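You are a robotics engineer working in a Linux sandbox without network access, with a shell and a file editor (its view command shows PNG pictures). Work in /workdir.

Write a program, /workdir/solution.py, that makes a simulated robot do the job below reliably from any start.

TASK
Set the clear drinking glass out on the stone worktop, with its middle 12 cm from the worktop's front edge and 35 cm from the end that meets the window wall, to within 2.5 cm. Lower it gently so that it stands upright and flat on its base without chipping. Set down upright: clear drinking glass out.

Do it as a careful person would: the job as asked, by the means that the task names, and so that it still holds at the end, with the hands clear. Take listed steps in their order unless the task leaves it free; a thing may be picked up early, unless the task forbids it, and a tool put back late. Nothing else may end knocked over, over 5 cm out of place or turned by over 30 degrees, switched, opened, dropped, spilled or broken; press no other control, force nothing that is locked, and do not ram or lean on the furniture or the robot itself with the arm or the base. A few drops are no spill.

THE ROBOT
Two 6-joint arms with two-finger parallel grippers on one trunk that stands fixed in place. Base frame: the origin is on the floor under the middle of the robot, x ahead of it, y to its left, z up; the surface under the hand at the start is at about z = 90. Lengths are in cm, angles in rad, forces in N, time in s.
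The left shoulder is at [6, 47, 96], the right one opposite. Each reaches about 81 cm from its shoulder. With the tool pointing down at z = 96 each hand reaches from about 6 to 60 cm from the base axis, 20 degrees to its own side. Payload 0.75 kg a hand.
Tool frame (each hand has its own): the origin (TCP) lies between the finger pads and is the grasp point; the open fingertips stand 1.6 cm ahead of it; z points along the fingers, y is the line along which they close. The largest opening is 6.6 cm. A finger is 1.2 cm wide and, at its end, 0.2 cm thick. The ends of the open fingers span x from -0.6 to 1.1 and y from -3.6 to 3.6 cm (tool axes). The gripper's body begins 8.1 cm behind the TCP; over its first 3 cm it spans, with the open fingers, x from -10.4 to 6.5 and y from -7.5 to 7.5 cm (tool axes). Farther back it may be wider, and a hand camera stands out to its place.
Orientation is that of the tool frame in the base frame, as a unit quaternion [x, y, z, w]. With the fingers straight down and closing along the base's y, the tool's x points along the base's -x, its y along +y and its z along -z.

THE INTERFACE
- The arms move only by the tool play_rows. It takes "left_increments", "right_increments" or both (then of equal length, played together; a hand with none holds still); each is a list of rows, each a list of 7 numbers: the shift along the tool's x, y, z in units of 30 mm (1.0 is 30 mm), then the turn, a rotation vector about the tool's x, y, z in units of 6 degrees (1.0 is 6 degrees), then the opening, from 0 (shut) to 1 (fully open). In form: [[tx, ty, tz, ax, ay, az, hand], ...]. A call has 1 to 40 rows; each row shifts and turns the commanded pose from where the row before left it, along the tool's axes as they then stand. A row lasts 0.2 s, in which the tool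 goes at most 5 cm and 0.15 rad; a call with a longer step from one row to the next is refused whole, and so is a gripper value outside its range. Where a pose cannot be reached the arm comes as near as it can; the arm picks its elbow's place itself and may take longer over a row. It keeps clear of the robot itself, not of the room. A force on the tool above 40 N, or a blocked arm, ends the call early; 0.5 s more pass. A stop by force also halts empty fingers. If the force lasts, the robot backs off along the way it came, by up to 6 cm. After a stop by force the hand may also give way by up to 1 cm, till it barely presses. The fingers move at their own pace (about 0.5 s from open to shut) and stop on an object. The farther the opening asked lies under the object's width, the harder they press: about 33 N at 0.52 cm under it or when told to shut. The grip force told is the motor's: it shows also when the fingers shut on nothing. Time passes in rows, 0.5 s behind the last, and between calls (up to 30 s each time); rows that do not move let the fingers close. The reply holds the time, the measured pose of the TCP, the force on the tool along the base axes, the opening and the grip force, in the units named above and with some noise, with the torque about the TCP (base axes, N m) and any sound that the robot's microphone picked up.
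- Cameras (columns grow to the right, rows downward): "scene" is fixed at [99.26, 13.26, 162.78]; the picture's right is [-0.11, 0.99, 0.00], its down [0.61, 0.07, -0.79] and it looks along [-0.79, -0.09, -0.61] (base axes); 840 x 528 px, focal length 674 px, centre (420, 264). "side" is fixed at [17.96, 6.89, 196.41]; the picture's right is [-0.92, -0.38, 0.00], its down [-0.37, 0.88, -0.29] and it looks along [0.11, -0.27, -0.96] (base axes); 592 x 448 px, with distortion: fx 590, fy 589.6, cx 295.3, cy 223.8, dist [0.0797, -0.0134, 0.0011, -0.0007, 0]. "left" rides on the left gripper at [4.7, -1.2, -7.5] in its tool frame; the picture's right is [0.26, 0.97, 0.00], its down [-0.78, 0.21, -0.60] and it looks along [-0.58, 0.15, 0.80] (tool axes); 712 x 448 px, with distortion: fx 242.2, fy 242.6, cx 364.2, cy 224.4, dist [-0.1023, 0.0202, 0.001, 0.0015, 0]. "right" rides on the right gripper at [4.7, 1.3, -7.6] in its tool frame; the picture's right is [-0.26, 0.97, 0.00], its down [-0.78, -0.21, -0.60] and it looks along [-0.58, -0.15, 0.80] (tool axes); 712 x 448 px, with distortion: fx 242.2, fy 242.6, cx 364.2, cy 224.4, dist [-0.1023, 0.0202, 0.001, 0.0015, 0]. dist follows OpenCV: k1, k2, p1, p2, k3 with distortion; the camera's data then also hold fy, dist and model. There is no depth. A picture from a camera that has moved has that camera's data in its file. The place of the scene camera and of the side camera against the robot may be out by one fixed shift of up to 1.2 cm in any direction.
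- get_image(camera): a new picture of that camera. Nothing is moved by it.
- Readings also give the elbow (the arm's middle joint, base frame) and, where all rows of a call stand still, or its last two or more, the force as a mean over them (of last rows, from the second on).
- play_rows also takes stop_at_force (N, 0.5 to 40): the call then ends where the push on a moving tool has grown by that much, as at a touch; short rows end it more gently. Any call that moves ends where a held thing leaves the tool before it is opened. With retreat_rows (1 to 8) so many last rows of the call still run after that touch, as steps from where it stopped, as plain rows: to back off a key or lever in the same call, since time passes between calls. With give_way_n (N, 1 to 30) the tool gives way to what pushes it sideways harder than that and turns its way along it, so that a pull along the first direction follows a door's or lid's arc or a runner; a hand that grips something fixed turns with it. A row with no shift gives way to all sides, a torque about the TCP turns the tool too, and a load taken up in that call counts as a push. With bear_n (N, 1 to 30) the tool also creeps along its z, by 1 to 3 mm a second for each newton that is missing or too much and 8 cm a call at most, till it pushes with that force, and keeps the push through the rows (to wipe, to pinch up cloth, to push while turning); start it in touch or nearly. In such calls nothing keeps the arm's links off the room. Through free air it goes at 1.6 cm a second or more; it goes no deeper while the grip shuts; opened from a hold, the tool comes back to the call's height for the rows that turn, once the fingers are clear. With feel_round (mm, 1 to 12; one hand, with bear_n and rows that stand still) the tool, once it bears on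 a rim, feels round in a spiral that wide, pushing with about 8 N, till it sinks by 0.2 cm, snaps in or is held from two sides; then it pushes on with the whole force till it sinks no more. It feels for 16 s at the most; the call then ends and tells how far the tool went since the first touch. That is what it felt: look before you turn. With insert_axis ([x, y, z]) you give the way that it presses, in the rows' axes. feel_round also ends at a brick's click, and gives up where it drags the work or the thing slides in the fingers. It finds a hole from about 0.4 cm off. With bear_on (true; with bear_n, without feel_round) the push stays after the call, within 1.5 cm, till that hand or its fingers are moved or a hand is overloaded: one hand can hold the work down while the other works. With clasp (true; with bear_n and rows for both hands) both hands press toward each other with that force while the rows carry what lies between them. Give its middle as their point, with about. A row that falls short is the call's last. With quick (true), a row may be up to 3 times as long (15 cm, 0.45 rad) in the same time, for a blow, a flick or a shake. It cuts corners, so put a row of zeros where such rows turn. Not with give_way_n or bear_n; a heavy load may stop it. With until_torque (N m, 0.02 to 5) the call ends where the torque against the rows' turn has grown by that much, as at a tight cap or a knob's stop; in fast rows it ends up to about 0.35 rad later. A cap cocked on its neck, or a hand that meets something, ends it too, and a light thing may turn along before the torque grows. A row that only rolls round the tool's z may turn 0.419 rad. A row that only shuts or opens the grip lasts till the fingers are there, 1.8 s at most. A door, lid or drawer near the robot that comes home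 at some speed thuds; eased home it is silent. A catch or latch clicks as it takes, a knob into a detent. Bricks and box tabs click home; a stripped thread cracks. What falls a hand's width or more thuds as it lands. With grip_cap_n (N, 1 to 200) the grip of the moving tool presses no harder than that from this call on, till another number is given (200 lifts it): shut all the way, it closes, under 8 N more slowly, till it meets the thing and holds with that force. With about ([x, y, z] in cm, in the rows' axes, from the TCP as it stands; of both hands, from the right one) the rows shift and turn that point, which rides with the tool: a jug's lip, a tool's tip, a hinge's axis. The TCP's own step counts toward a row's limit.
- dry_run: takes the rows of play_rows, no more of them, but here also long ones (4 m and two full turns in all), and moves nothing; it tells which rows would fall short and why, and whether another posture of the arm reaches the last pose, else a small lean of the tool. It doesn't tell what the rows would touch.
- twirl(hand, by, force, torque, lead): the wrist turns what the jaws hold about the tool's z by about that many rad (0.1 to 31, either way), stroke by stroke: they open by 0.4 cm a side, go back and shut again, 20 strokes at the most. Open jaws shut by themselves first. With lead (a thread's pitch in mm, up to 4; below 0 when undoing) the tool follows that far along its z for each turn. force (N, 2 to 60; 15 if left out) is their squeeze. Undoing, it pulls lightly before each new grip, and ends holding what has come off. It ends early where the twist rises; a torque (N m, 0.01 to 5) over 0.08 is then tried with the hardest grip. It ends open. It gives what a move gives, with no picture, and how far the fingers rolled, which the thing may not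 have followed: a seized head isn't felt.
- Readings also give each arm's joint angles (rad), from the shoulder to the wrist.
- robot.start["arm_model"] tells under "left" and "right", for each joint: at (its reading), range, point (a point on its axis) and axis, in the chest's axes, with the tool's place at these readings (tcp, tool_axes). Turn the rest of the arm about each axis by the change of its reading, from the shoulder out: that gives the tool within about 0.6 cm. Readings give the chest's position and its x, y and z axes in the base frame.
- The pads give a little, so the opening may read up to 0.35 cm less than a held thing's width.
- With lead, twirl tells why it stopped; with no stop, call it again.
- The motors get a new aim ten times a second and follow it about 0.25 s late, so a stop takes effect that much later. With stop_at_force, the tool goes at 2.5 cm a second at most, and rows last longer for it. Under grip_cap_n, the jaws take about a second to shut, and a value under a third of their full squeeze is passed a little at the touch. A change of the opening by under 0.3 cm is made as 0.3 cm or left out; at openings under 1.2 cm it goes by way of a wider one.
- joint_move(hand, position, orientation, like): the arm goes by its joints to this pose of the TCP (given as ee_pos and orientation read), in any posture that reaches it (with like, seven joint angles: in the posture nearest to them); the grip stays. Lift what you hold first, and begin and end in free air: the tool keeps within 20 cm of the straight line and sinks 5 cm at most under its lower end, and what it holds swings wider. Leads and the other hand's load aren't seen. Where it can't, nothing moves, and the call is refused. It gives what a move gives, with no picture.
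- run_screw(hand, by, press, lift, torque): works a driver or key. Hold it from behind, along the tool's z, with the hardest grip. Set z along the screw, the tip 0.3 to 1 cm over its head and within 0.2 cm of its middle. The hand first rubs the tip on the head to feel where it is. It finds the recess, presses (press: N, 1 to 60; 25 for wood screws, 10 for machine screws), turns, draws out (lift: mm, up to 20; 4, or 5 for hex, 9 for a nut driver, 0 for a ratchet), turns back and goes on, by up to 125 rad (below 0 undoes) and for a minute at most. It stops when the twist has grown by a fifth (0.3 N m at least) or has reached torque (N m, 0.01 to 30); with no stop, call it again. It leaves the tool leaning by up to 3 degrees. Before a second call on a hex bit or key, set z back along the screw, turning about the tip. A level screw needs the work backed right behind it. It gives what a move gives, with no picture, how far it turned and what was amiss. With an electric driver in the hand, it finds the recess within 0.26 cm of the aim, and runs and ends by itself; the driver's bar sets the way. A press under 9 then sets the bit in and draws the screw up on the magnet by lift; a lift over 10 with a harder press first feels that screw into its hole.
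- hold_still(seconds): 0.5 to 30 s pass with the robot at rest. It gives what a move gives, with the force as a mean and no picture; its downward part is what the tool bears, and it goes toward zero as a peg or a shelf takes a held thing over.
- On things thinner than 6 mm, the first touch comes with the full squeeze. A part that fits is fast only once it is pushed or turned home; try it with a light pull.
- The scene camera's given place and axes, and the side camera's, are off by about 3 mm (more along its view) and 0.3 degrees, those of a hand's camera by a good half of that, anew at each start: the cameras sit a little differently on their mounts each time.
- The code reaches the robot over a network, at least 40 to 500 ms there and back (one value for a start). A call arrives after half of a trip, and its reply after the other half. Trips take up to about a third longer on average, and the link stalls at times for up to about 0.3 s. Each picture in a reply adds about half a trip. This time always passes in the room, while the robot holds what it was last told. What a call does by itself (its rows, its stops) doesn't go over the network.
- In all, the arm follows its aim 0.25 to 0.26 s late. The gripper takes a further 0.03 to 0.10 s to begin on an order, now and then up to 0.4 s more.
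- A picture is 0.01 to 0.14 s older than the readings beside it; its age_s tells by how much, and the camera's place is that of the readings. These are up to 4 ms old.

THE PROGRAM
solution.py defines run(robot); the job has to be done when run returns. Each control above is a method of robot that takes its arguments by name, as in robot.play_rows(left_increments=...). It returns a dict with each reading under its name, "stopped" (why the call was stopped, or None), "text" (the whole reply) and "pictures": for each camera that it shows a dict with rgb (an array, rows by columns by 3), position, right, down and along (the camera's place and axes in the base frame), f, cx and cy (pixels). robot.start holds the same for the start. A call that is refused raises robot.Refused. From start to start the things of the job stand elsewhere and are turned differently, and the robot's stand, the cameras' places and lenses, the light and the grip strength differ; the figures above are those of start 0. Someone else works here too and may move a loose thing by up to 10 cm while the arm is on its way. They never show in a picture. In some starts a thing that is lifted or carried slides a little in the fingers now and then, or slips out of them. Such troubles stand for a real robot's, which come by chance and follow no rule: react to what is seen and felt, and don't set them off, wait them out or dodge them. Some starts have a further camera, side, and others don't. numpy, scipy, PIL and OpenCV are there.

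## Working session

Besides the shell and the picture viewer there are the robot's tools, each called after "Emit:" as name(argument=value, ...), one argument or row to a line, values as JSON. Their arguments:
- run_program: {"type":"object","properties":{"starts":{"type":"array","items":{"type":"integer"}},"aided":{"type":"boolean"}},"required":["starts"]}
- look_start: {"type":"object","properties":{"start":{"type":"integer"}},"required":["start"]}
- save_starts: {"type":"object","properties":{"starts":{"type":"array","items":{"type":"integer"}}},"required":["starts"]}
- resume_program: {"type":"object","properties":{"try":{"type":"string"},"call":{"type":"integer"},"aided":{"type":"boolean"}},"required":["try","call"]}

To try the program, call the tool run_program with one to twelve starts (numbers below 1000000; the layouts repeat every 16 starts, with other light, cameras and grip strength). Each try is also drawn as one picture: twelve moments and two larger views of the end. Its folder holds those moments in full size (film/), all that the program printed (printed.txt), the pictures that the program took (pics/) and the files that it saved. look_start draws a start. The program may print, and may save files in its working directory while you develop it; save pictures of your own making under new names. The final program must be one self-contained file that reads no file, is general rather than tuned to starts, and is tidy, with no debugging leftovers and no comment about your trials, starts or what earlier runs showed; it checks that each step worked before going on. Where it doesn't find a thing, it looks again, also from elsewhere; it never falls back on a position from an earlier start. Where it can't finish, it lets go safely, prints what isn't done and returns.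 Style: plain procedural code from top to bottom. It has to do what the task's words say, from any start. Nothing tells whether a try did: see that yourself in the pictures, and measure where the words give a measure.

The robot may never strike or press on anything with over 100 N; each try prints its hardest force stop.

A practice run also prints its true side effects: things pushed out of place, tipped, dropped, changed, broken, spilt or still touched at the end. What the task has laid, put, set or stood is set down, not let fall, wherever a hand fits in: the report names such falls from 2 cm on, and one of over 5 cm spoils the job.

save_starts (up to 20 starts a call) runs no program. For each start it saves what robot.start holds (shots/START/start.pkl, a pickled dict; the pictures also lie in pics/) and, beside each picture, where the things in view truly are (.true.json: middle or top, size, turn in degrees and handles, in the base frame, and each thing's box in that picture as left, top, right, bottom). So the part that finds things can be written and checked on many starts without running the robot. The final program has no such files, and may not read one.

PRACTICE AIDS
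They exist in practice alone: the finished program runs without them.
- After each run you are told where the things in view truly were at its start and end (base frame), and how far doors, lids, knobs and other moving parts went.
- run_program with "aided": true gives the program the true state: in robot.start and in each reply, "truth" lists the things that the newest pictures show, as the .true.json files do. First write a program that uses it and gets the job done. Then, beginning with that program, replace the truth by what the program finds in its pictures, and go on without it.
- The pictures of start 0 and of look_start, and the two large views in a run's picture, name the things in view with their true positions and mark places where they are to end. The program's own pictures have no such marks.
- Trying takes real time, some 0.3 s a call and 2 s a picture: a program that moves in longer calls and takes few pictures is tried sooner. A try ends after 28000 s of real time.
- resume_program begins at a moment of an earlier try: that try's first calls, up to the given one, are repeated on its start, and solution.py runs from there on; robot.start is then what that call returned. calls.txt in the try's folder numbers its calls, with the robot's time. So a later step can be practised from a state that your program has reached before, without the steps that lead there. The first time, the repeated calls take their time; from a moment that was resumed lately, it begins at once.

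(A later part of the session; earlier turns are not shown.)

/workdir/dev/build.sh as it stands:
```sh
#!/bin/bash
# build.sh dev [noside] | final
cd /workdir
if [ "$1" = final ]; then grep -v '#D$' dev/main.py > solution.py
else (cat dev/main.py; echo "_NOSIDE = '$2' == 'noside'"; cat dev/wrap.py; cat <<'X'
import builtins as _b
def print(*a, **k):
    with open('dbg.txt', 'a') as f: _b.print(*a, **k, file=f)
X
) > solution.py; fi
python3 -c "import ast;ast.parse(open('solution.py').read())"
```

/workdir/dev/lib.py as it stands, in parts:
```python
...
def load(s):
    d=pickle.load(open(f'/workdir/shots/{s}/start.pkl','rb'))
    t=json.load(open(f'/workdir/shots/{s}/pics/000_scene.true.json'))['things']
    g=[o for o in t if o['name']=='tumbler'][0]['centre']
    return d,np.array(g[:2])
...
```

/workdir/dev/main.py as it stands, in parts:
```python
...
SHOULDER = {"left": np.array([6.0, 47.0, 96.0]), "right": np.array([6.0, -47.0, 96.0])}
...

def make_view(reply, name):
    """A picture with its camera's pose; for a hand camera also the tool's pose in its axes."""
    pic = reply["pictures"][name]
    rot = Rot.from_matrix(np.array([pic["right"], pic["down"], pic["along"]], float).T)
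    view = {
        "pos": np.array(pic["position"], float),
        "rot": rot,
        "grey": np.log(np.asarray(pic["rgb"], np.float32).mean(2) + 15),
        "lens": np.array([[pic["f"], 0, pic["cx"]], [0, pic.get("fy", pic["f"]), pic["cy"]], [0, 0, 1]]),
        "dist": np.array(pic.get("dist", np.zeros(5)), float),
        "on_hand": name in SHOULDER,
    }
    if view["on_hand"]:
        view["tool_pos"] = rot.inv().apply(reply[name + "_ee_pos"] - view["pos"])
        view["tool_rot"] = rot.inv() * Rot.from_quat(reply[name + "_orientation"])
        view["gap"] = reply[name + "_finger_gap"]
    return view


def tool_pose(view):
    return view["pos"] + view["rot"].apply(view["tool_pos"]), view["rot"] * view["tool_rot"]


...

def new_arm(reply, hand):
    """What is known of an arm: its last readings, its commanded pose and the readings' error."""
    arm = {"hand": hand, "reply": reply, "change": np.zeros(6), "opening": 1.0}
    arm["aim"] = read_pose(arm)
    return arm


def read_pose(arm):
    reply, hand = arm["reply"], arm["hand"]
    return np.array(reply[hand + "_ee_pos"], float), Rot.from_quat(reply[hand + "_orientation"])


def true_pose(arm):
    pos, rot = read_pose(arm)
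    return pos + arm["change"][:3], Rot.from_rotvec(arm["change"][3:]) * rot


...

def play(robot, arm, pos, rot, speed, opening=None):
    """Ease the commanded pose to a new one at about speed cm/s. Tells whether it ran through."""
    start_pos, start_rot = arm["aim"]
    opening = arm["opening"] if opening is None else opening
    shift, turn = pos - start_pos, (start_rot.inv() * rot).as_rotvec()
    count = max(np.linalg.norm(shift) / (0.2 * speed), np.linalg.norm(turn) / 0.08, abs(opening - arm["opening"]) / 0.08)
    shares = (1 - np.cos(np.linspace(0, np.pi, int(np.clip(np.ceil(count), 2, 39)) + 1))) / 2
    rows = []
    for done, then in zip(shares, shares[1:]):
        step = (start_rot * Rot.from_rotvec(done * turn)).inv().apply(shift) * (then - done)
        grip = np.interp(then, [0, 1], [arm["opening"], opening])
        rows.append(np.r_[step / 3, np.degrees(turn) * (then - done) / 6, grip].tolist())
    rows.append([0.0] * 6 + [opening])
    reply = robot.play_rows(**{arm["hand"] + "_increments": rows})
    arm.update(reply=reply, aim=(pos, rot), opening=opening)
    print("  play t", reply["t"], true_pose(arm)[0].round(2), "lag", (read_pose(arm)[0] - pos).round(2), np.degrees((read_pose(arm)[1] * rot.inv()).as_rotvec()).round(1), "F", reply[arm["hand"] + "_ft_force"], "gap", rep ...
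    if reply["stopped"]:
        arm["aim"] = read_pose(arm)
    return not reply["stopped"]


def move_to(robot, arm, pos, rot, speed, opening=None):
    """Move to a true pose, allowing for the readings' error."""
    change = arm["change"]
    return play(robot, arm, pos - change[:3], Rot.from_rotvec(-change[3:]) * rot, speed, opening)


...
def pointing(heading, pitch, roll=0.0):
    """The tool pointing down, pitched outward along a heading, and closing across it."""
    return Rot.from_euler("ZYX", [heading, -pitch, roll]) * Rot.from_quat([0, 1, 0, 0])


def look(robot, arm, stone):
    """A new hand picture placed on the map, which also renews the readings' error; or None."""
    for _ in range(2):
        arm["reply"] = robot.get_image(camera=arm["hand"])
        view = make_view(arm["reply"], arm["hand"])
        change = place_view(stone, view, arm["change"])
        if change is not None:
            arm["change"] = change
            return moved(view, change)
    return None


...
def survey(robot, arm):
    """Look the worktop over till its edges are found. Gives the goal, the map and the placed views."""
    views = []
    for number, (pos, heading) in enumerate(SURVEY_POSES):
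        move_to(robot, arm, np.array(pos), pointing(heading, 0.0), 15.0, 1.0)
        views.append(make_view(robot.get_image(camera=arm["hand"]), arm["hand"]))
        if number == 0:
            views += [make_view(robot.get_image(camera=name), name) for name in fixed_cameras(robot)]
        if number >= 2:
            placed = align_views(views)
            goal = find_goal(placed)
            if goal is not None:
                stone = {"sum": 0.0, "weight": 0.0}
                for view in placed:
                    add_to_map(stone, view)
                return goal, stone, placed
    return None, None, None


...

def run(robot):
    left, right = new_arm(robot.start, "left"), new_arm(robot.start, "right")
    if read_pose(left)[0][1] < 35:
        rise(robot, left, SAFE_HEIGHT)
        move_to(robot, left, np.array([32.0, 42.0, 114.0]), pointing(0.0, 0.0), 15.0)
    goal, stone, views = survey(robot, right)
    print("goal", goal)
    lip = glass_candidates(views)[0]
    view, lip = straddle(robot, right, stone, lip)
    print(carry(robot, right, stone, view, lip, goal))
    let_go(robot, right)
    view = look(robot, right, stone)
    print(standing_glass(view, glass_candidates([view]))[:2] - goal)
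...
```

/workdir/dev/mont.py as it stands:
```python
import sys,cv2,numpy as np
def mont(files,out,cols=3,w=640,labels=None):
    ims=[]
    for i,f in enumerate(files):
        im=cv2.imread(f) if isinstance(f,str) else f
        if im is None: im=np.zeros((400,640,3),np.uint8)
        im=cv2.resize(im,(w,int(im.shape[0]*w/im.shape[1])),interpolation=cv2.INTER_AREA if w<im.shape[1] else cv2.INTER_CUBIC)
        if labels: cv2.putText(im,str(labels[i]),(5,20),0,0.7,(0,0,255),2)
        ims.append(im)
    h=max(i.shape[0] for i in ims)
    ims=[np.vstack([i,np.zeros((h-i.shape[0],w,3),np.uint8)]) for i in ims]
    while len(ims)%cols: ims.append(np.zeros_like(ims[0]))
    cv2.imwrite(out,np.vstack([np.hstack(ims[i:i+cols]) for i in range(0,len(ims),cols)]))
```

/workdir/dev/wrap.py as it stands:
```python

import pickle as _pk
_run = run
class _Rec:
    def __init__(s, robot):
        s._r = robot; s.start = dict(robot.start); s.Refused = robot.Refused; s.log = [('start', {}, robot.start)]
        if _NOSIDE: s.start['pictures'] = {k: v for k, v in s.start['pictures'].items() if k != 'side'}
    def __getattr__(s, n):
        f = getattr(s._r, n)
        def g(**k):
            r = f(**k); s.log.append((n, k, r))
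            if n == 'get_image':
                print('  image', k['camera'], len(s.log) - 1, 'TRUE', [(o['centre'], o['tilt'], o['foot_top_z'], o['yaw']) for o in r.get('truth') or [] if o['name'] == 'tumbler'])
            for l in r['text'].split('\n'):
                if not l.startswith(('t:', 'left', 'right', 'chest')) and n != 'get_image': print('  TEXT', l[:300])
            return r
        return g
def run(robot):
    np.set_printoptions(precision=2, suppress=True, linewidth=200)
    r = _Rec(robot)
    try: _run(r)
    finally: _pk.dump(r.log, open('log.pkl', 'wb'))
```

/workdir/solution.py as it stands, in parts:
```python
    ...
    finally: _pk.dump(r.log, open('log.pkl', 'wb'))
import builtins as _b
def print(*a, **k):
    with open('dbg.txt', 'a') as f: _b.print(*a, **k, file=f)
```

Emit:
run_program(
  starts=[5,26,3],
  aided=true,
)

```text
start 5: the program crashed; ended at 2 s after 2 calls; force stops 0; side effects: none; picture: runs/005_start5/film.png
truly, at the start (base frame, cm): tumbler middle [49.6, -4.7, 94.6], turned -24.0 degrees; front worktop top [48.5, 35.0, 90.0], turned -90.0 degrees; oven temperature dial middle [33.7, 56.5, 80.6], turned to 0.0 degrees (shut 0.0, open 260.0); strawberry middle [72.0, -48.7, 93.3], turned -157.0 degrees; front right knob middle [67.7, 61.5, 91.6], turned to 0.0 degrees (shut 0.0, open 160.0); small dark pancake middle [69.2, -27.8, 92.9]; strawberry middle [72.8, -45.5, 93.0], turned -86.0 degrees; strawberry middle [74.2, -43.4, 93.7], turned -30.0 degrees; strawberry middle [75.7, -46.9, 95.6], turned -73.0 degrees; bowl of strawberries middle [75.0, -48.0, 93.4], turned -90.0 degrees; strawberry middle [75.0, -51.4, 93.2], turned 153.0 degrees; strawberry middle [75.3, -48.4, 92.3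], turned 139.0 degrees; strawberry middle [76.2, -51.0, 95.4], turned 96.0 degrees; back right knob middle [67.7, 69.5, 91.6], turned to 0.0 degrees (shut 0.0, open 160.0); strawberry middle [77.0, -44.9, 93.0], turned -78.0 degrees; strawberry middle [78.0, -48.9, 93.2], turned 14.0 degrees
truly, at the end (base frame, cm): tumbler middle [49.6, -4.7, 94.6], turned -24.0 degrees; front worktop top [48.5, 35.0, 90.0], turned -90.0 degrees; oven temperature dial middle [33.7, 56.5, 80.6], turned to 0.0 degrees (shut 0.0, open 260.0); front right knob middle [67.7, 61.5, 91.6], turned to 0.0 degrees (shut 0.0, open 160.0); back right knob middle [67.7, 69.5, 91.6], turned to 0.0 degrees (shut 0.0, open 160.0)
truly, parts that move: oven temperature dial turns from 0 (shut) to 260 (open) degrees: 0 at the start, 0 to 0 on the way, 0 at the end; front right knob turns from 0 (shut) to 160 (open) degrees: 0 at the start, 0 to 0 on the way, 0 at the end; back right knob turns from 0 (shut) to 160 (open) degrees: 0 at the start, 0 to 0 on the way, 0 at the end
Traceback (most recent call last):
  File "solution.py", line 632, in run
    try: _run(r)
         ~~~~^^^
  File "solution.py", line 602, in run
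    goal, stone, views = survey(robot, right)
                         ~~~~~~^^^^^^^^^^^^^^
  File "solution.py", line 476, in survey
    views.append(make_view(robot.get_image(camera=arm["hand"]), arm["hand"]))
                 ~~~~~~~~~^^^^^^^^^^^^^^^^^^^^^^^^^^^^^^^^^^^^^^^^^^^^^^^^^^
  File "solution.py", line 59, in make_view
    view["tool_pos"] = rot.inv().apply(reply[name + "_ee_pos"] - view["pos"])
                                       ~~~~~^^^^^^^^^^^^^^^^^^
KeyError: 'right_ee_pos'

start 26: the program crashed; ended at 7 s after 4 calls; force stops 0; side effects: none; picture: runs/005_start26/film.png
truly, at the start (base frame, cm): tumbler middle [34.7, -5.1, 94.6], turned 116.0 degrees; front worktop top [43.5, 35.0, 90.0], turned -90.0 degrees; butter pat middle [63.3, -8.1, 93.2]; butter dish middle [63.5, -9.5, 92.8], turned -90.0 degrees; butter pat middle [63.8, -11.0, 93.2]; small dark pancake middle [64.2, -27.8, 92.9]; top kitchen unit drawer middle [54.7, 15.8, 77.8], slid to 0.0 (shut 0.0, open 47.5)
truly, at the end (base frame, cm): tumbler middle [34.7, -5.1, 94.6], turned 116.0 degrees; front worktop top [43.5, 35.0, 90.0], turned -90.0 degrees; oven temperature dial middle [28.7, 56.5, 80.6], turned to 0.0 degrees (shut 0.0, open 260.0); front right knob middle [62.7, 61.5, 91.6], turned to 0.0 degrees (shut 0.0, open 160.0); strawberry middle [67.0, -48.7, 93.3], turned -157.0 degrees; small dark pancake middle [64.2, -27.8, 92.9]; strawberry middle [67.8, -45.6, 93.0], turned -86.0 degrees; strawberry middle [69.2, -43.5, 93.7], turned -30.0 degrees; strawberry middle [70.7, -46.9, 95.6], turned -73.0 degrees; bowl of strawberries middle [70.0, -48.0, 93.4], turned -90.0 degrees; strawberry middle [71.2, -51.0, 95.4], turned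 96.0 degrees; strawberry middle [70.0, -51.4, 93.2], turned 153.0 degrees
truly, parts that move: top kitchen unit drawer slides from 0 (shut) to 475 (open) mm: 0 at the start, 0 to 0 on the way, 0 at the end; oven temperature dial turns from 0 (shut) to 260 (open) degrees: 0 at the start, 0 to 0 on the way, 0 at the end; front right knob turns from 0 (shut) to 160 (open) degrees: 0 at the start, 0 to 0 on the way, 0 at the end
Traceback (most recent call last):
  File "solution.py", line 632, in run
    try: _run(r)
         ~~~~^^^
  File "solution.py", line 602, in run
    goal, stone, views = survey(robot, right)
                         ~~~~~~^^^^^^^^^^^^^^
  File "solution.py", line 476, in survey
    views.append(make_view(robot.get_image(camera=arm["hand"]), arm["hand"]))
                 ~~~~~~~~~^^^^^^^^^^^^^^^^^^^^^^^^^^^^^^^^^^^^^^^^^^^^^^^^^^
  File "solution.py", line 59, in make_view
    view["tool_pos"] = rot.inv().apply(reply[name + "_ee_pos"] - view["pos"])
                                       ~~~~~^^^^^^^^^^^^^^^^^^
KeyError: 'right_ee_pos'

start 3: the program crashed; ended at 2 s after 2 calls; force stops 0; side effects: none; picture: runs/005_start3/film.png
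truly, at the start (base frame, cm): tumbler middle [35.2, -18.3, 94.6], turned 35.0 degrees; front worktop top [38.5, 30.0, 90.0], turned -90.0 degrees; front right knob middle [57.7, 56.5, 91.6], turned to 0.0 degrees (shut 0.0, open 160.0); back right knob middle [57.7, 64.5, 91.6], turned to 0.0 degrees (shut 0.0, open 160.0); oven temperature dial middle [23.7, 51.5, 80.6], turned to 0.0 degrees (shut 0.0, open 260.0); small dark pancake middle [59.2, -32.8, 92.9]; back left knob middle [57.7, 72.5, 91.6], turned to 0.0 degrees (shut 0.0, open 160.0); strawberry middle [62.0, -53.7, 93.3], turned -157.0 degrees; strawberry middle [62.8, -50.5, 93.0], turned -86.0 degrees; golden pancake middle [74.9, 55.9, 96.0]; strawberry middle [64.2, -48.4, 93.7], turned -30.0 degrees; cooling rack middle [65.0, -32.5, 90.8], turned -88.0 degrees; butter pat middle [58.8, -15.9, 93.2]; strawberry middle [65.7, -51.9, 95.6], turned -73.0 degrees; bowl of strawberries middle [65.0, -53.0, 93.4], turned -90.0 degrees; butter dish middle [58.5, -14.5, 92.8], turned -90.0 degrees
truly, at the end (base frame, cm): tumbler middle [35.2, -18.3, 94.6], turned 35.0 degrees; front worktop top [38.5, 30.0, 90.0], turned -90.0 degrees; front right knob middle [57.7, 56.5, 91.6], turned to 0.0 degrees (shut 0.0, open 160.0); back right knob middle [57.7, 64.5, 91.6], turned to 0.0 degrees (shut 0.0, open 160.0); oven temperature dial middle [23.7, 51.5, 80.6], turned to 0.0 degrees (shut 0.0, open 260.0); back left knob middle [57.7, 72.5, 91.6], turned to 0.0 degrees (shut 0.0, open 160.0); small dark pancake middle [59.2, -32.8, 92.9]; golden pancake middle [74.9, 55.9, 96.0]; strawberry middle [62.0, -53.7, 93.3], turned -157.0 degrees; strawberry middle [62.8, -50.5, 93.0], turned -86.0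 degrees; strawberry middle [64.2, -48.4, 93.7], turned -30.0 degrees; strawberry middle [65.7, -51.9, 95.6], turned -73.0 degrees; bowl of strawberries middle [65.0, -53.0, 93.4], turned -90.0 degrees; strawberry middle [66.2, -56.0, 95.4], turned 96.0 degrees; strawberry middle [65.3, -53.4, 92.3], turned 139.0 degrees; cooling rack middle [65.0, -32.5, 90.8], turned -88.0 degrees
truly, parts that move: front right knob turns from 0 (shut) to 160 (open) degrees: 0 at the start, 0 to 0 on the way, 0 at the end; back right knob turns from 0 (shut) to 160 (open) degrees: 0 at the start, 0 to 0 on the way, 0 at the end; oven temperature dial turns from 0 (shut) to 260 (open) degrees: 0 at the start, 0 to 0 on the way, 0 at the end; back left knob turns from 0 (shut) to 160 (open) degrees: 0 at the start, 0 to 0 on the way, 0 at the end
Traceback (most recent call last):
  File "solution.py", line 632, in run
    try: _run(r)
         ~~~~^^^
  File "solution.py", line 602, in run
    goal, stone, views = survey(robot, right)
                         ~~~~~~^^^^^^^^^^^^^^
  File "solution.py", line 476, in survey
    views.append(make_view(robot.get_image(camera=arm["hand"]), arm["hand"]))
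                 ~~~~~~~~~^^^^^^^^^^^^^^^^^^^^^^^^^^^^^^^^^^^^^^^^^^^^^^^^^^
  File "solution.py", line 59, in make_view
    view["tool_pos"] = rot.inv().apply(reply[name + "_ee_pos"] - view["pos"])
                                       ~~~~~^^^^^^^^^^^^^^^^^^
KeyError: 'right_ee_pos'
```

```bash
cd /workdir; python3 - <<'E'
s=open('dev/main.py').read()
a=s.index("def make_view"); b=s.index("def tool_pose")
s=s[:a]+'''def camera_pose(pic):
    axes = np.array([pic["right"], pic["down"], pic["along"]], float)
    return np.array(pic["position"], float), Rot.from_matrix(axes.T)


def read_pose(reply, hand):
    return np.array(reply[hand + "_ee_pos"], float), Rot.from_quat(reply[hand + "_orientation"])


def take_view(robot, name, gap=None):
    """A new picture with its camera's pose; for a hand camera also the tool's pose in its axes."""
    pic = robot.get_image(camera=name)["pictures"][name]
    view = {
        "grey": np.log(np.asarray(pic["rgb"], np.float32).mean(2) + 15),
        "lens": np.array([[pic["f"], 0, pic["cx"]], [0, pic.get("fy", pic["f"]), pic["cy"]], [0, 0, 1]]),
        "dist": np.array(pic.get("dist", np.zeros(5)), float),
        "on_hand": name in SHOULDER,
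    }
    view["pos"], view["rot"] = camera_pose(pic)
    view["rgb"] = pic["rgb"]  #D
    if view["on_hand"]:
        eye, axes = camera_pose(robot.start["pictures"][name])
        pos, rot = read_pose(robot.start, name)
        view.update(tool_pos=axes.inv().apply(pos - eye), tool_rot=axes.inv() * rot, gap=gap)
    return view


'''+s[b:]
a=s.index("def new_arm"); b=s.index("def play(")
s=s[:a]+'''def new_arm(reply, hand):
    """What is known of an arm: its last readings, what it was last told and the readings' error."""
    return {"hand": hand, "read": read_pose(reply, hand), "gap": reply[hand + "_finger_gap"],
            "aim": read_pose(reply, hand), "opening": 1.0, "change": np.zeros(6)}


def true_pose(arm):
    pos, rot = arm["read"]
    return pos + arm["change"][:3], Rot.from_rotvec(arm["change"][3:]) * rot


def holds_wall(arm):
    return arm["opening"] == 0 and 0.1 < arm["gap"] < 1.2


'''+s[b:]
s=s.replace('''    arm.update(reply=reply, aim=(pos, rot), opening=opening)
''','''    arm.update(read=read_pose(reply, arm["hand"]), gap=reply[arm["hand"] + "_finger_gap"], opening=opening)
    arm["aim"] = arm["read"] if reply["stopped"] else (pos, rot)
''').replace('''    if reply["stopped"]:
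        arm["aim"] = read_pose(arm)
''','').replace("read_pose(arm)",'arm["read"]').replace("read_pose(left)",'left["read"]')
s=s.replace('''        arm["reply"] = robot.get_image(camera=arm["hand"])
        view = make_view(arm["reply"], arm["hand"])
''','''        view = take_view(robot, arm["hand"], arm["gap"])
        arm["read"] = tool_pose(view)
''').replace('make_view(robot.get_image(camera=arm["hand"]), arm["hand"])','take_view(robot, arm["hand"], arm["gap"])').replace('make_view(robot.get_image(camera=name), name)','take_view(robot, name)')
open('dev/main.py','w').write(s)
E
dev/build.sh dev
```

```text
(no output)
```

Emit:
run_program(
  starts=[9],
  aided=true,
)

```text
start 9: the program crashed; ended at 40 s after 32 calls; force stops 0; side effects: tumbler is still touched; picture: runs/006_start9/film.png
truly, at the start (base frame, cm): tumbler middle [48.5, -2.1, 94.6], turned 165.0 degrees; front worktop top [43.5, 30.0, 90.0], turned -90.0 degrees; oven temperature dial middle [28.7, 51.5, 80.6], turned to 0.0 degrees (shut 0.0, open 260.0); front right knob middle [62.7, 56.5, 91.6], turned to 0.0 degrees (shut 0.0, open 160.0); back right knob middle [62.7, 64.5, 91.6], turned to 0.0 degrees (shut 0.0, open 160.0); golden pancake middle [79.9, 55.9, 96.0]; front left knob middle [62.7, 80.5, 91.6], turned to 0.0 degrees (shut 0.0, open 160.0); small dark pancake middle [64.2, -32.8, 92.9]
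truly, at the end (base frame, cm): tumbler middle [52.2, 5.9, 94.7], turned 166.0 degrees; front worktop top [43.5, 30.0, 90.0], turned -90.0 degrees; serving plate middle [70.8, 14.5, 93.0], turned -90.0 degrees; bamboo board middle [71.2, 4.0, 90.9], turned -90.0 degrees; fork middle [70.0, -0.2, 92.9], turned -2.0 degrees; butter pat middle [63.3, -13.1, 93.2]; oven temperature dial middle [28.7, 51.5, 80.6], turned to 0.0 degrees (shut 0.0, open 260.0); butter dish middle [63.5, -14.5, 92.8], turned -90.0 degrees; spoon middle [70.0, -4.5, 92.7], turned 1.0 degrees; front right knob middle [62.7, 56.5, 91.6], turned to 0.0 degrees (shut 0.0, open 160.0); butter pat middle [63.8, -16.0, 93.2]; back right knob middle [62.7, 64.5, 91.6], turned to 0.0 degrees (shut 0.0, open 160.0); large burner cap middle [78.0, 54.8, 92.3], turned -90.0 degrees; golden pancake middle [79.9, 55.9, 96.0]; front left knob middle [62.7, 80.5, 91.6], turned to 0.0 degrees (shut 0.0, open 160.0); small dark pancake middle [64.2, -32.8, 92.9]
truly, parts that move: oven temperature dial turns from 0 (shut) to 260 (open) degrees: 0 at the start, 0 to 0 on the way, 0 at the end; front right knob turns from 0 (shut) to 160 (open) degrees: 0 at the start, 0 to 0 on the way, 0 at the end; back right knob turns from 0 (shut) to 160 (open) degrees: 0 at the start, 0 to 0 on the way, 0 at the end; front left knob turns from 0 (shut) to 160 (open) degrees: 0 at the start, 0 to 0 on the way, 0 at the end; top kitchen unit drawer slides from 0 (shut) to 475 (open) mm: 0 at the start, 0 to 0 on the way, 0 at the end; back left knob turns from 0 (shut) to 160 (open) degrees: 0 at the start, 0 to 0 on the way, 0 at the end
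Traceback (most recent call last):
  File "solution.py", line 633, in run
    try: _run(r)
         ~~~~^^^
  File "solution.py", line 606, in run
    view, lip = straddle(robot, right, stone, lip)
    ^^^^^^^^^
TypeError: cannot unpack non-iterable NoneType object
```

```bash
cd /workdir; cat runs/008*/dbg.txt
```

```text
cat: 'runs/008*/dbg.txt': No such file or directory
```

```bash
cd /workdir; cat runs/006*/dbg.txt; cat > dev/show.py <<'E'
import sys,pickle,glob
from mont import *
L=pickle.load(open(glob.glob(f'/workdir/runs/{sys.argv[1]}/log.pkl')[0],'rb'))
k=[int(a) for a in sys.argv[2:]]
mont([list(L[i][2]['pictures'].values())[0]['rgb'][...,::-1].copy() for i in k],'/workdir/dev/m1.png',labels=k,w=560,cols=min(3,len(k)))
E
```

```text
  play t 1.8 [ 34.87 -42.02 120.04] lag [-0.13 -0.02  0.04] [ 0.3  0.2 -0.1] F [-11.8, 0.3, -15.2] gap 6.61 None
  image right 2 TRUE [([48.5, -2.1, 94.6], 0, [90.0, 99.2], 165.0)]
  image scene 3 TRUE [([48.5, -2.1, 94.6], 0, [90.0, 99.2], 165.0)]
  image side 4 TRUE [([48.5, -2.1, 94.6], 0, [90.0, 99.2], 165.0)]
  play t 3.8 [ 42.92 -32.15 118.1 ] lag [-0.08 -0.15  0.1 ] [ 0.3  0.2 -0.1] F [-18.1, -7.7, -18.5] gap 6.61 None
  image right 6 TRUE [([48.5, -2.1, 94.6], 0, [90.0, 99.2], 165.0)]
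  play t 6.2 [ 37.03 -20.2  118.12] lag [ 0.03 -0.2   0.12] [ 0.  -0.1 -0.6] F [-14.9, -14.1, -16.3] gap 6.61 None
  image right 8 TRUE [([48.5, -2.1, 94.6], 0, [90.0, 99.2], 165.0)]
   links [(0, 1, 181), (0, 2, 181), (1, 2, 129), (0, 3, 178), (1, 3, 196), (2, 3, 208), (0, 4, 221), (1, 4, 155), (2, 4, 156), (3, 4, 249)] [[-0.2, 0.8, 0.5, 0.9, 0.5, 0.9], [-0.4, -0.7, 0.7, 0.5, 0.9, 1.0]]
   edge [ 0.   30.45  0.5   0.06 99.    0.05]
   edge [ 90.   -69.9    0.58   0.1   25.05   0.05]
goal [ 42.45 -34.9 ]
   cand [48.45 -2.1 ] 2.03   cand [ 24.6 -17.4] 0.13   cand [ 61.65 -22.8 ] 0.09
   pitch 29.999999999999996
  play t 12.9 [ 45.65  -0.03 107.97] lag [ 0.04 -0.3  -0.13] [-0.7  0.3 -0.5] F [-18.2, -22.2, -12.2] gap 3.71 None
  image right 10 TRUE [([48.5, -2.1, 94.6], 0, [90.0, 99.2], 165.0)]
   placed 127 [-0.09 -0.68 -0.01] [0.5 2.4 2.4] 0.22
   lip [48.39 -2.11 99.19] [0. 0.] clarity 0.81 seen 1.00 [-0.1 -0.   0.2]
   pitch 29.999999999999996
  play t 15.5 [ 45.93   0.72 100.71] lag [ 0.32  0.07 -2.17] [-2.   1.3  0.2] F [20.0, 24.1, 6.6] gap 3.71 None
  play t 16.9 [ 45.6    0.39 102.41] lag [ 0.37  0.21 -2.45] [-2.1  1.4  0.2] F [10.1, 10.6, -0.9] gap 3.71 None
  image right 13 TRUE [([52.3, 6.0, 94.6], 0, [90.0, 99.2], 166.0)]
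   placed 123 [ 0.03 -0.73 -0.1 ] [0.3 2.8 1.4] 0.29
   lip [48.07 -1.85 98.73] [0. 0.] clarity 0.02 seen 0.87 [-0.8  0.6 -1.1]
   cand [52.35  6.15] 0.26
   lip [52.36  6.16 99.1 ] [0. 0.] clarity 0.37 seen 0.65 [0. 0. 0.]
  play t 19.3 [ 45.49  -0.   111.43] lag [ 0.14 -0.13 -0.11] [-0.4  0.1 -0.2] F [-13.9, -18.4, -10.1] gap 3.71 None
   pitch 45.0
  play t 20.3 [ 46.44   2.02 110.34] lag [-3.   -6.41  2.23] [-7.5  6.9 -2.9] F [-3.6, -5.8, 1.0] gap 3.71 None
  image right 16 TRUE [([52.3, 6.0, 94.6], 0, [90.0, 99.2], 166.0)]
   placed 117 [-0.13 -0.78 -0.29] [0.  2.1 2.8] 0.21
   lip [52.19  6.   99.11] [0. 0.] clarity 0.71 seen 1.00 [-0.4 -0.4  0. ]
   pitch 45.0
  play t 24.0 [ 48.79   7.33 102.  ] lag [-3.61 -7.45  1.57] [-7.1  6.4 -2.6] F [4.8, 5.2, 7.2] gap 3.71 None
  play t 25.2 [ 49.33   8.34 101.91] lag [-3.56 -7.39  0.86] [-7.4  6.8 -2.8] F [-16.1, -21.0, -6.2] gap 3.71 None
  play t 26.3 [ 49.46   8.46 101.25] lag [-3.37 -7.2  -0.51] [-8.4  7.3 -2.9] F [9.5, 11.2, 1.8] gap 3.71 None
  play t 27.5 [ 49.32   8.39 104.  ] lag [-3.33 -7.08  0.88] [-7.6  6.7 -2.7] F [-10.9, -16.1, -3.9] gap 3.71 None
  image right 21 TRUE [([52.3, 6.0, 94.6], 0, [90.0, 99.2], 166.0)]
   placed 105 [ 0.25 -0.79 -0.39] [-0.1  2.   2. ] 0.18
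   lip [52.25  6.02 99.11] [0. 0.] clarity 0.69 seen 1.00 [ 0.1  0.1 -0. ]
  play t 28.6 [ 49.67   8.36 104.36] lag [-3.36 -7.1  -3.84] [-7.4  6.6 -2.8] F [-6.6, -8.7, -0.6] gap 3.71 None
   pitch 45.0
  play t 29.9 [ 45.74   1.9  103.68] lag [-3.6  -6.39 -4.43] [-8.5  7.4 -2.3] F [17.4, 22.9, 5.2] gap 3.71 None
  image right 24 TRUE [([52.3, 6.0, 94.6], 0, [90.0, 99.2], 166.0)]
   placed 137 [ 0.04 -0.77 -0.19] [0.2 2.6 1.4] 0.25
   lip [52.13  5.9  99.25] [0. 0.] clarity 0.53 seen 0.71 [-0.3 -0.3  0.4]
   pitch 45.0
  play t 33.1 [ 49.34   7.31 103.63] lag [-3.54 -7.34 -3.58] [-7.2  6.7 -3. ] F [0.9, -0.1, 4.6] gap 3.71 None
  play t 34.3 [ 49.22   8.01 102.51] lag [-3.53 -7.5  -3.82] [-7.5  6.8 -2.9] F [-20.4, -27.9, -9.3] gap 3.71 None
  image right 27 TRUE [([52.3, 6.0, 94.6], 0, [90.0, 99.2], 166.0)]
   placed 98 [ 0.3  -0.81 -0.33] [0.1 2.1 1.5] 0.17
   lip [52.25  6.03 99.1 ] [0. 0.] clarity 0.70 seen 0.96 [ 0.3  0.3 -0.4]
   pitch 45.0
  play t 36.8 [49.15  7.99 98.01] lag [-3.82 -7.93 -2.98] [-7.3  4.9 -1.9] F [16.1, 21.1, 12.4] gap 3.74 None
  play t 37.9 [49.17  7.99 98.03] lag [-3.98 -8.25 -2.04] [-6.7  4.4 -2. ] F [-12.1, -19.0, 3.6] gap 3.74 None
  play t 39.1 [49.28  8.27 98.06] lag [-4.03 -8.28 -1.08] [-5.8  3.8 -2.1] F [-13.5, -17.9, 7.4] gap 3.74 None
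  play t 40.2 [49.23  8.31 97.98] lag [-4.12 -8.27 -0.2 ] [-5.2  3.1 -1.8] F [-5.6, -6.8, 13.2] gap 3.74 None
  image right 32 TRUE [([52.2, 5.9, 94.7], 1, [90.0, 99.4], 166.0)]
   placed 125 [ 0.38 -0.96 -0.29] [-0.   2.1  0.6] 0.25
   lip [52.48  6.04 98.79] [0. 0.] clarity 0.22 seen 0.59 [ 0.6  0.  -0.8]
```

```bash
cd /workdir/dev; python3 show.py '006*' 13 27 32; python3 -c "
import pickle,glob
L=pickle.load(open(glob.glob('../runs/006*/log.pkl')[0],'rb'))
for i in (14,15,17,22,26,28,31):
    r=L[i][2]; print(i,len(L[i][1]['right_increments']),r['right_ee_pos'],r['right_joint angles'],[l for l in r['text'].split('\n') if not l.startswith(('t:','left_','right_','chest'))], [k for k in r if not k.startswith(('left_','right_','chest'))])
"; ls ../runs/006*/film; python3 -c "
from mont import *
import glob
f=sorted(glob.glob('../runs/006*/film/*'))
mont([f[-1],f[-2]],'m2.png',cols=2,w=800)"
```

```text
14 6 [45.46, 0.73, 111.53] [0.902, 0.735, 0.0, 0.351, -0.07, 1.48, 0.051] ["right joints allow a turn about the tool's z of: [2.967, -2.967]"] ['stopped', 'text', 't', "right joints allow a turn about the tool's z of", 'truth', 'pictures']
15 5 [46.41, 2.75, 110.44] [0.911, 0.827, 0.0, 0.236, -0.072, 1.449, 0.044] ['right hand out of reach, approached as far as the arm can: row 2 (row 2: the arm is stretched; short by 2.4 cm and 0.052 rad)', "right joints allow a turn about the tool's z of: [2.967, -2.967]"] ['stopped', 'text', 't', 'right hand out of reach, approached as far as the arm can', "right joints allow a turn about the tool's z of", 'truth', 'pictures']
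17 14 [48.92, 8.11, 102.29] [0.93, 0.789, 0.0, 0.681, -0.096, 0.859, 0.093] ["right joints allow a turn about the tool's z of: [2.967, -3.142]"] ['stopped', 'text', 't', "right joints allow a turn about the tool's z of", 'truth', 'pictures']
22 5 [49.42, 9.15, 104.75] [0.932, 0.972, 0.0, 0.25, -0.08, 1.094, 0.065] ['right hand out of reach, approached as far as the arm can: row 1 (row 1: the arm is stretched; short by 0.4 cm and 0.0 rad)', "right joints allow a turn about the tool's z of: [2.967, -2.967]"] ['stopped', 'text', 't', 'right hand out of reach, approached as far as the arm can', "right joints allow a turn about the tool's z of", 'truth', 'pictures']
26 3 [49.18, 8.78, 102.7] [0.927, 0.866, 0.0, 0.517, -0.065, 0.958, 0.038] ["right joints allow a turn about the tool's z of: [2.967, -2.967]"] ['stopped', 'text', 't', "right joints allow a turn about the tool's z of", 'truth', 'pictures']
28 8 [48.85, 8.8, 98.34] [0.934, 0.798, 0.0, 0.801, -0.094, 0.714, 0.052] ["right joints allow a turn about the tool's z of: [2.967, -3.142]"] ['stopped', 'text', 't', "right joints allow a turn about the tool's z of", 'truth', 'pictures']
31 3 [48.93, 9.12, 98.31] [0.934, 0.822, 0.0, 0.752, -0.086, 0.745, 0.07] ["right joints allow a turn about the tool's z of: [2.967, -3.142]"] ['stopped', 'text', 't', "right joints allow a turn about the tool's z of", 'truth', 'pictures']
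00_0s.png
01_2s.png
02_2s.png
03_13s.png
04_19s.png
05_19s.png
06_25s.png
07_25s.png
08_33s.png
09_39s.png
10_39s.png
11_40s.png
```

View /workdir/dev/m1.png

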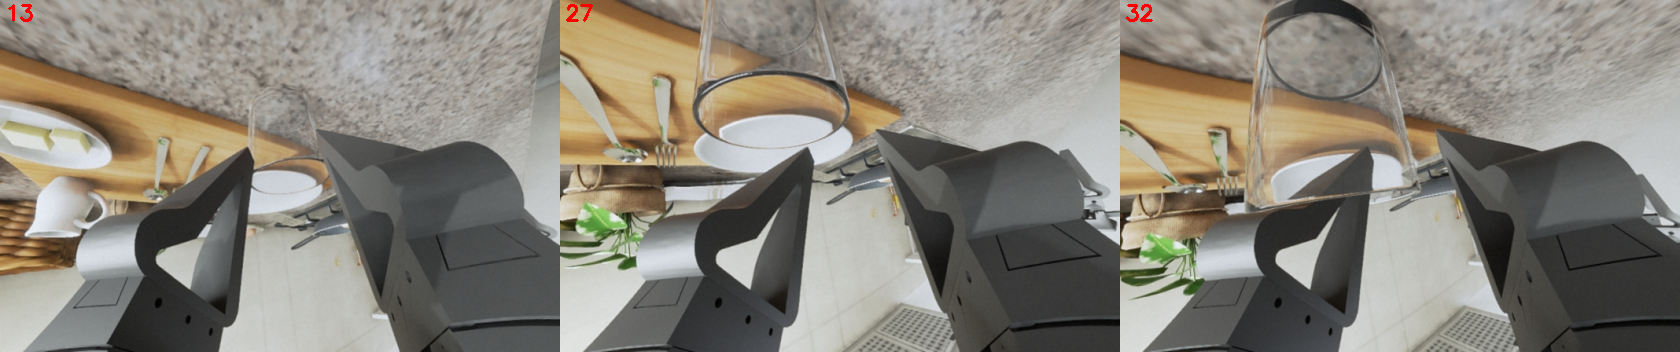

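View /workdir/dev/m2.png

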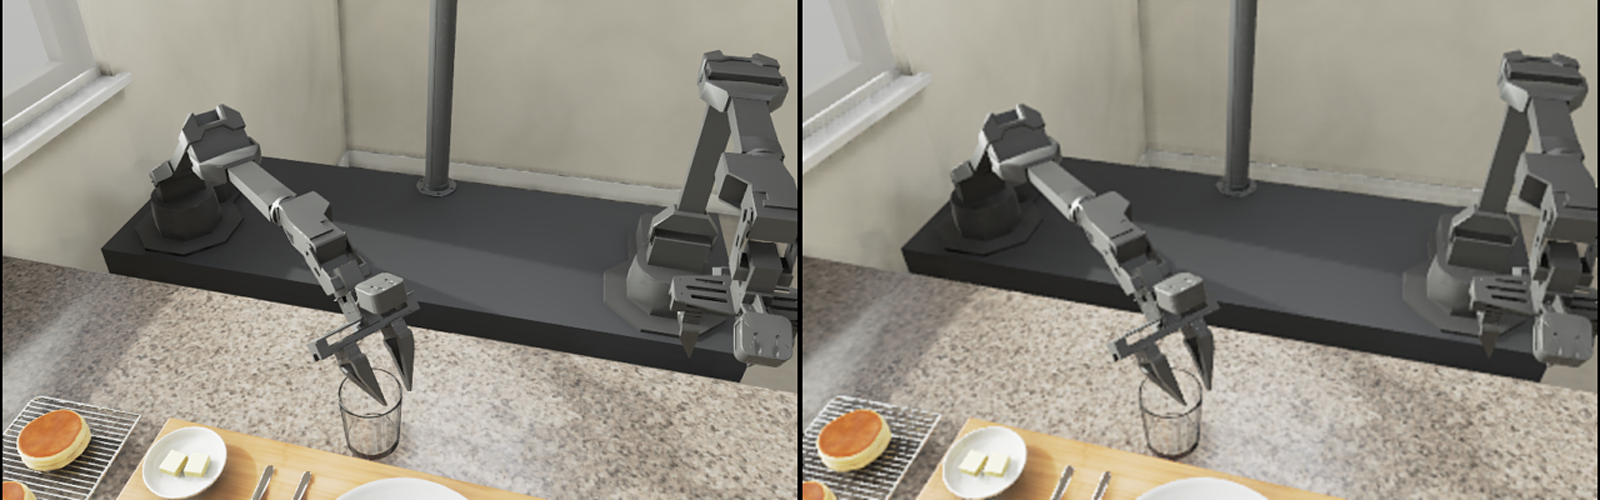

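```bash
cd /workdir/dev; cat > lag.py <<'E'
import sys,pickle,glob,numpy as np
from scipy.spatial.transform import Rotation as Rot
from scipy.optimize import least_squares
np.set_printoptions(precision=2,suppress=True,linewidth=200)
def fk(m,q):
    R=Rot.identity();t=np.zeros(3)
    for p,a,d in zip(m['point'],m['axis'],np.array(q)-m['at']):
        r=Rot.from_rotvec(np.array(a)*d); t=t+R.apply(p-r.apply(p)); R=R*r
    return R.apply(m['tcp'])+t+[0,0,96],R*Rot.from_matrix(np.array(m['tool_axes']).T)
def ik(m,q,p,R):
    return least_squares(lambda x:np.r_[fk(m,x)[0]-p,20*(fk(m,x)[1]*R.inv()).as_rotvec(),x[2]],q).x
L=pickle.load(open(glob.glob(f'../runs/{sys.argv[1]}/log.pkl')[0],'rb'))
s=L[0][2]; m=s['arm_model']['right']; p=np.array(s['right_ee_pos']);R=Rot.from_quat(s['right_orientation']); q0=np.array(s['right_joint angles'])
for i,(n,k,r) in enumerate(L):
    if 'right_increments' not in k: continue
    for row in k['right_increments']:
        p=p+R.apply(np.array(row[:3])*3);R=R*Rot.from_rotvec(np.radians(np.array(row[3:6])*6))
    if 'out of reach' in r['text'] or r['stopped']: break
    q=np.array(r['right_joint angles']); qc=ik(m,q,p,R); j=[0,1,3,4,5,6]
    print(i,'q',q[[1,3,5]],'dcmd',np.degrees(qc-q0)[j].round(1),'lag',np.degrees(q-qc)[j].round(1)); q0=qc
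E
python3 lag.py '006*'
cd ..; python3 - <<'E'
s=open('dev/main.py').read()
s=s[:s.index("def run(robot)")]+'''
def run(robot):
    arm=new_arm(robot.start,'right')
    h=0.5
    def P(d,z): return np.array([6+d*np.cos(h),-47+d*np.sin(h),z])
    for d,z,p,v in [(40,112,15,10),(50,112,25,10),(50,110,25,2),(50,108,25,2),(50,107.5,25,1),(50,108,25,1),(50,109,25,1),(50,110,25,1),(49,110,25,1),(48,110,25,1),(46,110,25,2),(36,110,25,7),(36,110,25,7),(36,109,25,1),(36,108,25,1),(36,107,25,1),(36,106,25,1),(36,105.7,25,.6),(36,105.4,25,.6)]:
        move_to(robot,arm,P(d,z),pointing(h,np.radians(p)),v)
'''
open('solution.py','w').write(s+"_NOSIDE=False\n"+open('dev/wrap.py').read()+'''
import builtins as _b
def print(*a, **k):
    with open('dbg.txt', 'a') as f: _b.print(*a, **k, file=f)
''')
E
```

```text
1 q [-0.11  1.22  2.04] dcmd [-26.    4.7  -7.    0.1   1.8 -26.1] lag [-0.3 -0.1  0.1  0.4  0.2  0.1]
5 q [0.27 0.79 2.09] dcmd [ 12.3  21.8 -24.2   0.    2.5  12.3] lag [-0.3 -0.2  0.   0.4  0.2 -0. ]
7 q [0.33 0.69 2.12] dcmd [ 19.    3.7  -5.8  -0.    2.1 -15.4] lag [-0.1 -0.2  0.  -0.1  0.   0.4]
9 q [0.67 0.58 1.38] dcmd [  9.   19.   -6.1   0.1 -42.9  -6.9] lag [-0.1  0.  -0.1 -0.3  0.8  0.2]
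11 q [0.66 0.84 1.13] dcmd [  1.7  -2.9  16.1  -4.1 -14.8   3.9] lag [-0.1  2.6 -1.3 -0.   1.  -0.5]
12 q [0.62 0.87 1.11] dcmd [ 0.1 -2.7  1.5 -0.3 -0.4  0.9] lag [-0.1  2.8 -0.9  0.1  0.6 -0.6]
14 q [0.73 0.35 1.48] dcmd [  0.    8.6 -29.    0.4  20.4  -1.5] lag [-0.1  1.  -1.8 -0.2  1.1 -0.1]
```

Emit:
run_program(
  starts=[9],
  aided=true,
)

```text
start 9: the program ran to its end; ended at 32 s after 19 calls; force stops 0; side effects: none; picture: runs/007_start9/film.png
truly, at the start (base frame, cm): tumbler middle [48.5, -2.1, 94.6], turned 165.0 degrees; front worktop top [43.5, 30.0, 90.0], turned -90.0 degrees; oven temperature dial middle [28.7, 51.5, 80.6], turned to 0.0 degrees (shut 0.0, open 260.0); front right knob middle [62.7, 56.5, 91.6], turned to 0.0 degrees (shut 0.0, open 160.0); back right knob middle [62.7, 64.5, 91.6], turned to 0.0 degrees (shut 0.0, open 160.0); golden pancake middle [79.9, 55.9, 96.0]; front left knob middle [62.7, 80.5, 91.6], turned to 0.0 degrees (shut 0.0, open 160.0); small dark pancake middle [64.2, -32.8, 92.9]
truly, at the end (base frame, cm): tumbler middle [48.5, -2.1, 94.6], turned 165.0 degrees; front worktop top [43.5, 30.0, 90.0], turned -90.0 degrees; oven temperature dial middle [28.7, 51.5, 80.6], turned to 0.0 degrees (shut 0.0, open 260.0); front right knob middle [62.7, 56.5, 91.6], turned to 0.0 degrees (shut 0.0, open 160.0); small dark pancake middle [64.2, -32.8, 92.9]; back right knob middle [62.7, 64.5, 91.6], turned to 0.0 degrees (shut 0.0, open 160.0); butter pat middle [63.8, -16.0, 93.2]; butter dish middle [63.5, -14.5, 92.8], turned -90.0 degrees; butter pat middle [63.3, -13.1, 93.2]; cooling rack middle [70.0, -32.5, 90.8], turned -88.0 degrees; strawberry middle [67.7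, -50.6, 93.0], turned -86.0 degrees; strawberry middle [69.2, -48.5, 93.7], turned -30.0 degrees; strawberry middle [67.0, -53.7, 93.3], turned -157.0 degrees; large dark pancake middle [75.6, -32.2, 93.1]; large burner cap middle [78.0, 54.8, 92.3], turned -90.0 degrees; strawberry middle [70.7, -51.9, 95.6], turned -73.0 degrees
truly, parts that move: oven temperature dial turns from 0 (shut) to 260 (open) degrees: 0 at the start, 0 to 0 on the way, 0 at the end; front right knob turns from 0 (shut) to 160 (open) degrees: 0 at the start, 0 to 0 on the way, 0 at the end; back right knob turns from 0 (shut) to 160 (open) degrees: 0 at the start, 0 to 0 on the way, 0 at the end; front left knob turns from 0 (shut) to 160 (open) degrees: 0 at the start, 0 to 0 on the way, 0 at the end
```

```bash
cd /workdir/dev; paste <(python3 lag.py '007*') <(grep play ../runs/007*/dbg.txt | sed 's/.*lag//; s/\].*/]/')
```

```text
1 q [-0.03  1.41  1.49] dcmd [ -7.2   9.7   4.9   0.1 -30.  -35.9] lag [ 0.2 -0.3 -0.5 -0.3  0.5  0.4]	 [-0.19 -0.02  0.46]
2 q [0.21 1.16 1.35] dcmd [  0.   13.5 -15.2   0.   -8.3   0. ] lag [-0.1 -0.   0.   0.1  0.5 -0.1]	 [-0.14 -0.14 -0.07]
3 q [0.21 1.23 1.28] dcmd [-0.  -0.7  4.9 -0.  -4.2 -0. ] lag [-0.1  0.7 -0.9 -0.   0.6 -0.1]	 [ 0.18  0.05 -0.18]
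4 q [0.21 1.3  1.21] dcmd [-0.  -0.4  4.4 -0.  -4.  -0. ] lag [-0.1  1.2 -0.7 -0.   0.6 -0.1]	 [ 0.24  0.07 -0.64]
5 q [0.21 1.32 1.19] dcmd [-0.  -0.1  1.  -0.  -1.  -0. ] lag [-0.1  1.3 -0.7 -0.   0.6 -0.1]	 [ 0.27  0.08 -0.7 ]
6 q [0.21 1.32 1.2 ] dcmd [ 0.   0.1 -1.   0.   1.   0. ] lag [-0.1  1.1  0.2 -0.   0.2 -0.1]	 [ 0.12 -0.01 -1.17]
7 q [0.21 1.28 1.23] dcmd [ 0.   0.2 -2.1  0.   2.   0. ] lag [-0.1  1.   0.3 -0.   0.1 -0.1]	 [ 0.1   0.01 -1.03]
8 q [0.21 1.24 1.27] dcmd [ 0.   0.2 -2.3  0.   2.   0. ] lag [-0.1  0.6  0.2 -0.   0.2 -0.1]	 [ 0.06  0.01 -0.68]
9 q [0.2  1.28 1.26] dcmd [-0.  -2.1  2.9  0.  -0.8 -0. ] lag [-0.1  1.8 -0.7 -0.   0.6 -0.1]	 [ 0.37  0.16 -1.2 ]
10 q [0.16 1.33 1.25] dcmd [-0.  -2.1  2.8  0.  -0.7 -0. ] lag [-0.1  1.7 -0.5 -0.   0.5  0. ]	 [ 0.33  0.16 -1.12]
11 q [0.09 1.42 1.23] dcmd [-0.  -4.   5.2  0.  -1.2 -0. ] lag [ 0.1  1.6 -0.6 -0.   0.6  0. ]	 [ 0.32  0.19 -0.97]
12 q [-0.25  1.78  1.2 ] dcmd [ -0.  -19.   20.7   0.   -1.7  -0. ] lag [ 0.2  1.2 -0.5 -0.2  0.4  0.2]	 [ 0.26  0.23 -0.39]
13 q [-0.26  1.78  1.2 ] dcmd [ 0.  0. -0.  0.  0.  0.] lag [ 0.2  1.1 -0.5 -0.1  0.4  0.2]	 [ 0.25  0.21 -0.4 ]
14 q [-0.26  1.82  1.16] dcmd [ 0.  -0.1  2.   0.  -1.9 -0. ] lag [ 0.2  1.1 -0.5 -0.1  0.5  0.2]	 [ 0.22  0.18 -0.4 ]
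15 q [-0.26  1.85  1.13] dcmd [ 0.  -0.   1.9  0.  -1.9 -0. ] lag [ 0.2  1.1 -0.4 -0.1  0.4  0.2]	 [ 0.2   0.16 -0.46]
16 q [-0.26  1.88  1.1 ] dcmd [ 0.   0.1  1.9  0.  -1.9 -0. ] lag [ 0.1  1.  -0.5 -0.1  0.4  0. ]	 [ 0.2   0.11 -0.32]
17 q [-0.26  1.92  1.06] dcmd [ 0.   0.1  1.8  0.  -1.9 -0. ] lag [ 0.1  0.8 -0.5 -0.1  0.4  0. ]	 [ 0.18  0.08 -0.24]
18 q [-0.26  1.92  1.05] dcmd [ 0.   0.   0.5  0.  -0.6 -0. ] lag [ 0.1  0.8 -0.5 -0.1  0.4  0. ]	 [ 0.17  0.09 -0.21]
19 q [-0.26  1.93  1.04] dcmd [ 0.   0.1  0.5  0.  -0.6 -0. ] lag [ 0.1  0.7 -0.4 -0.1  0.4  0. ]	 [ 0.14  0.08 -0.2 ]
```

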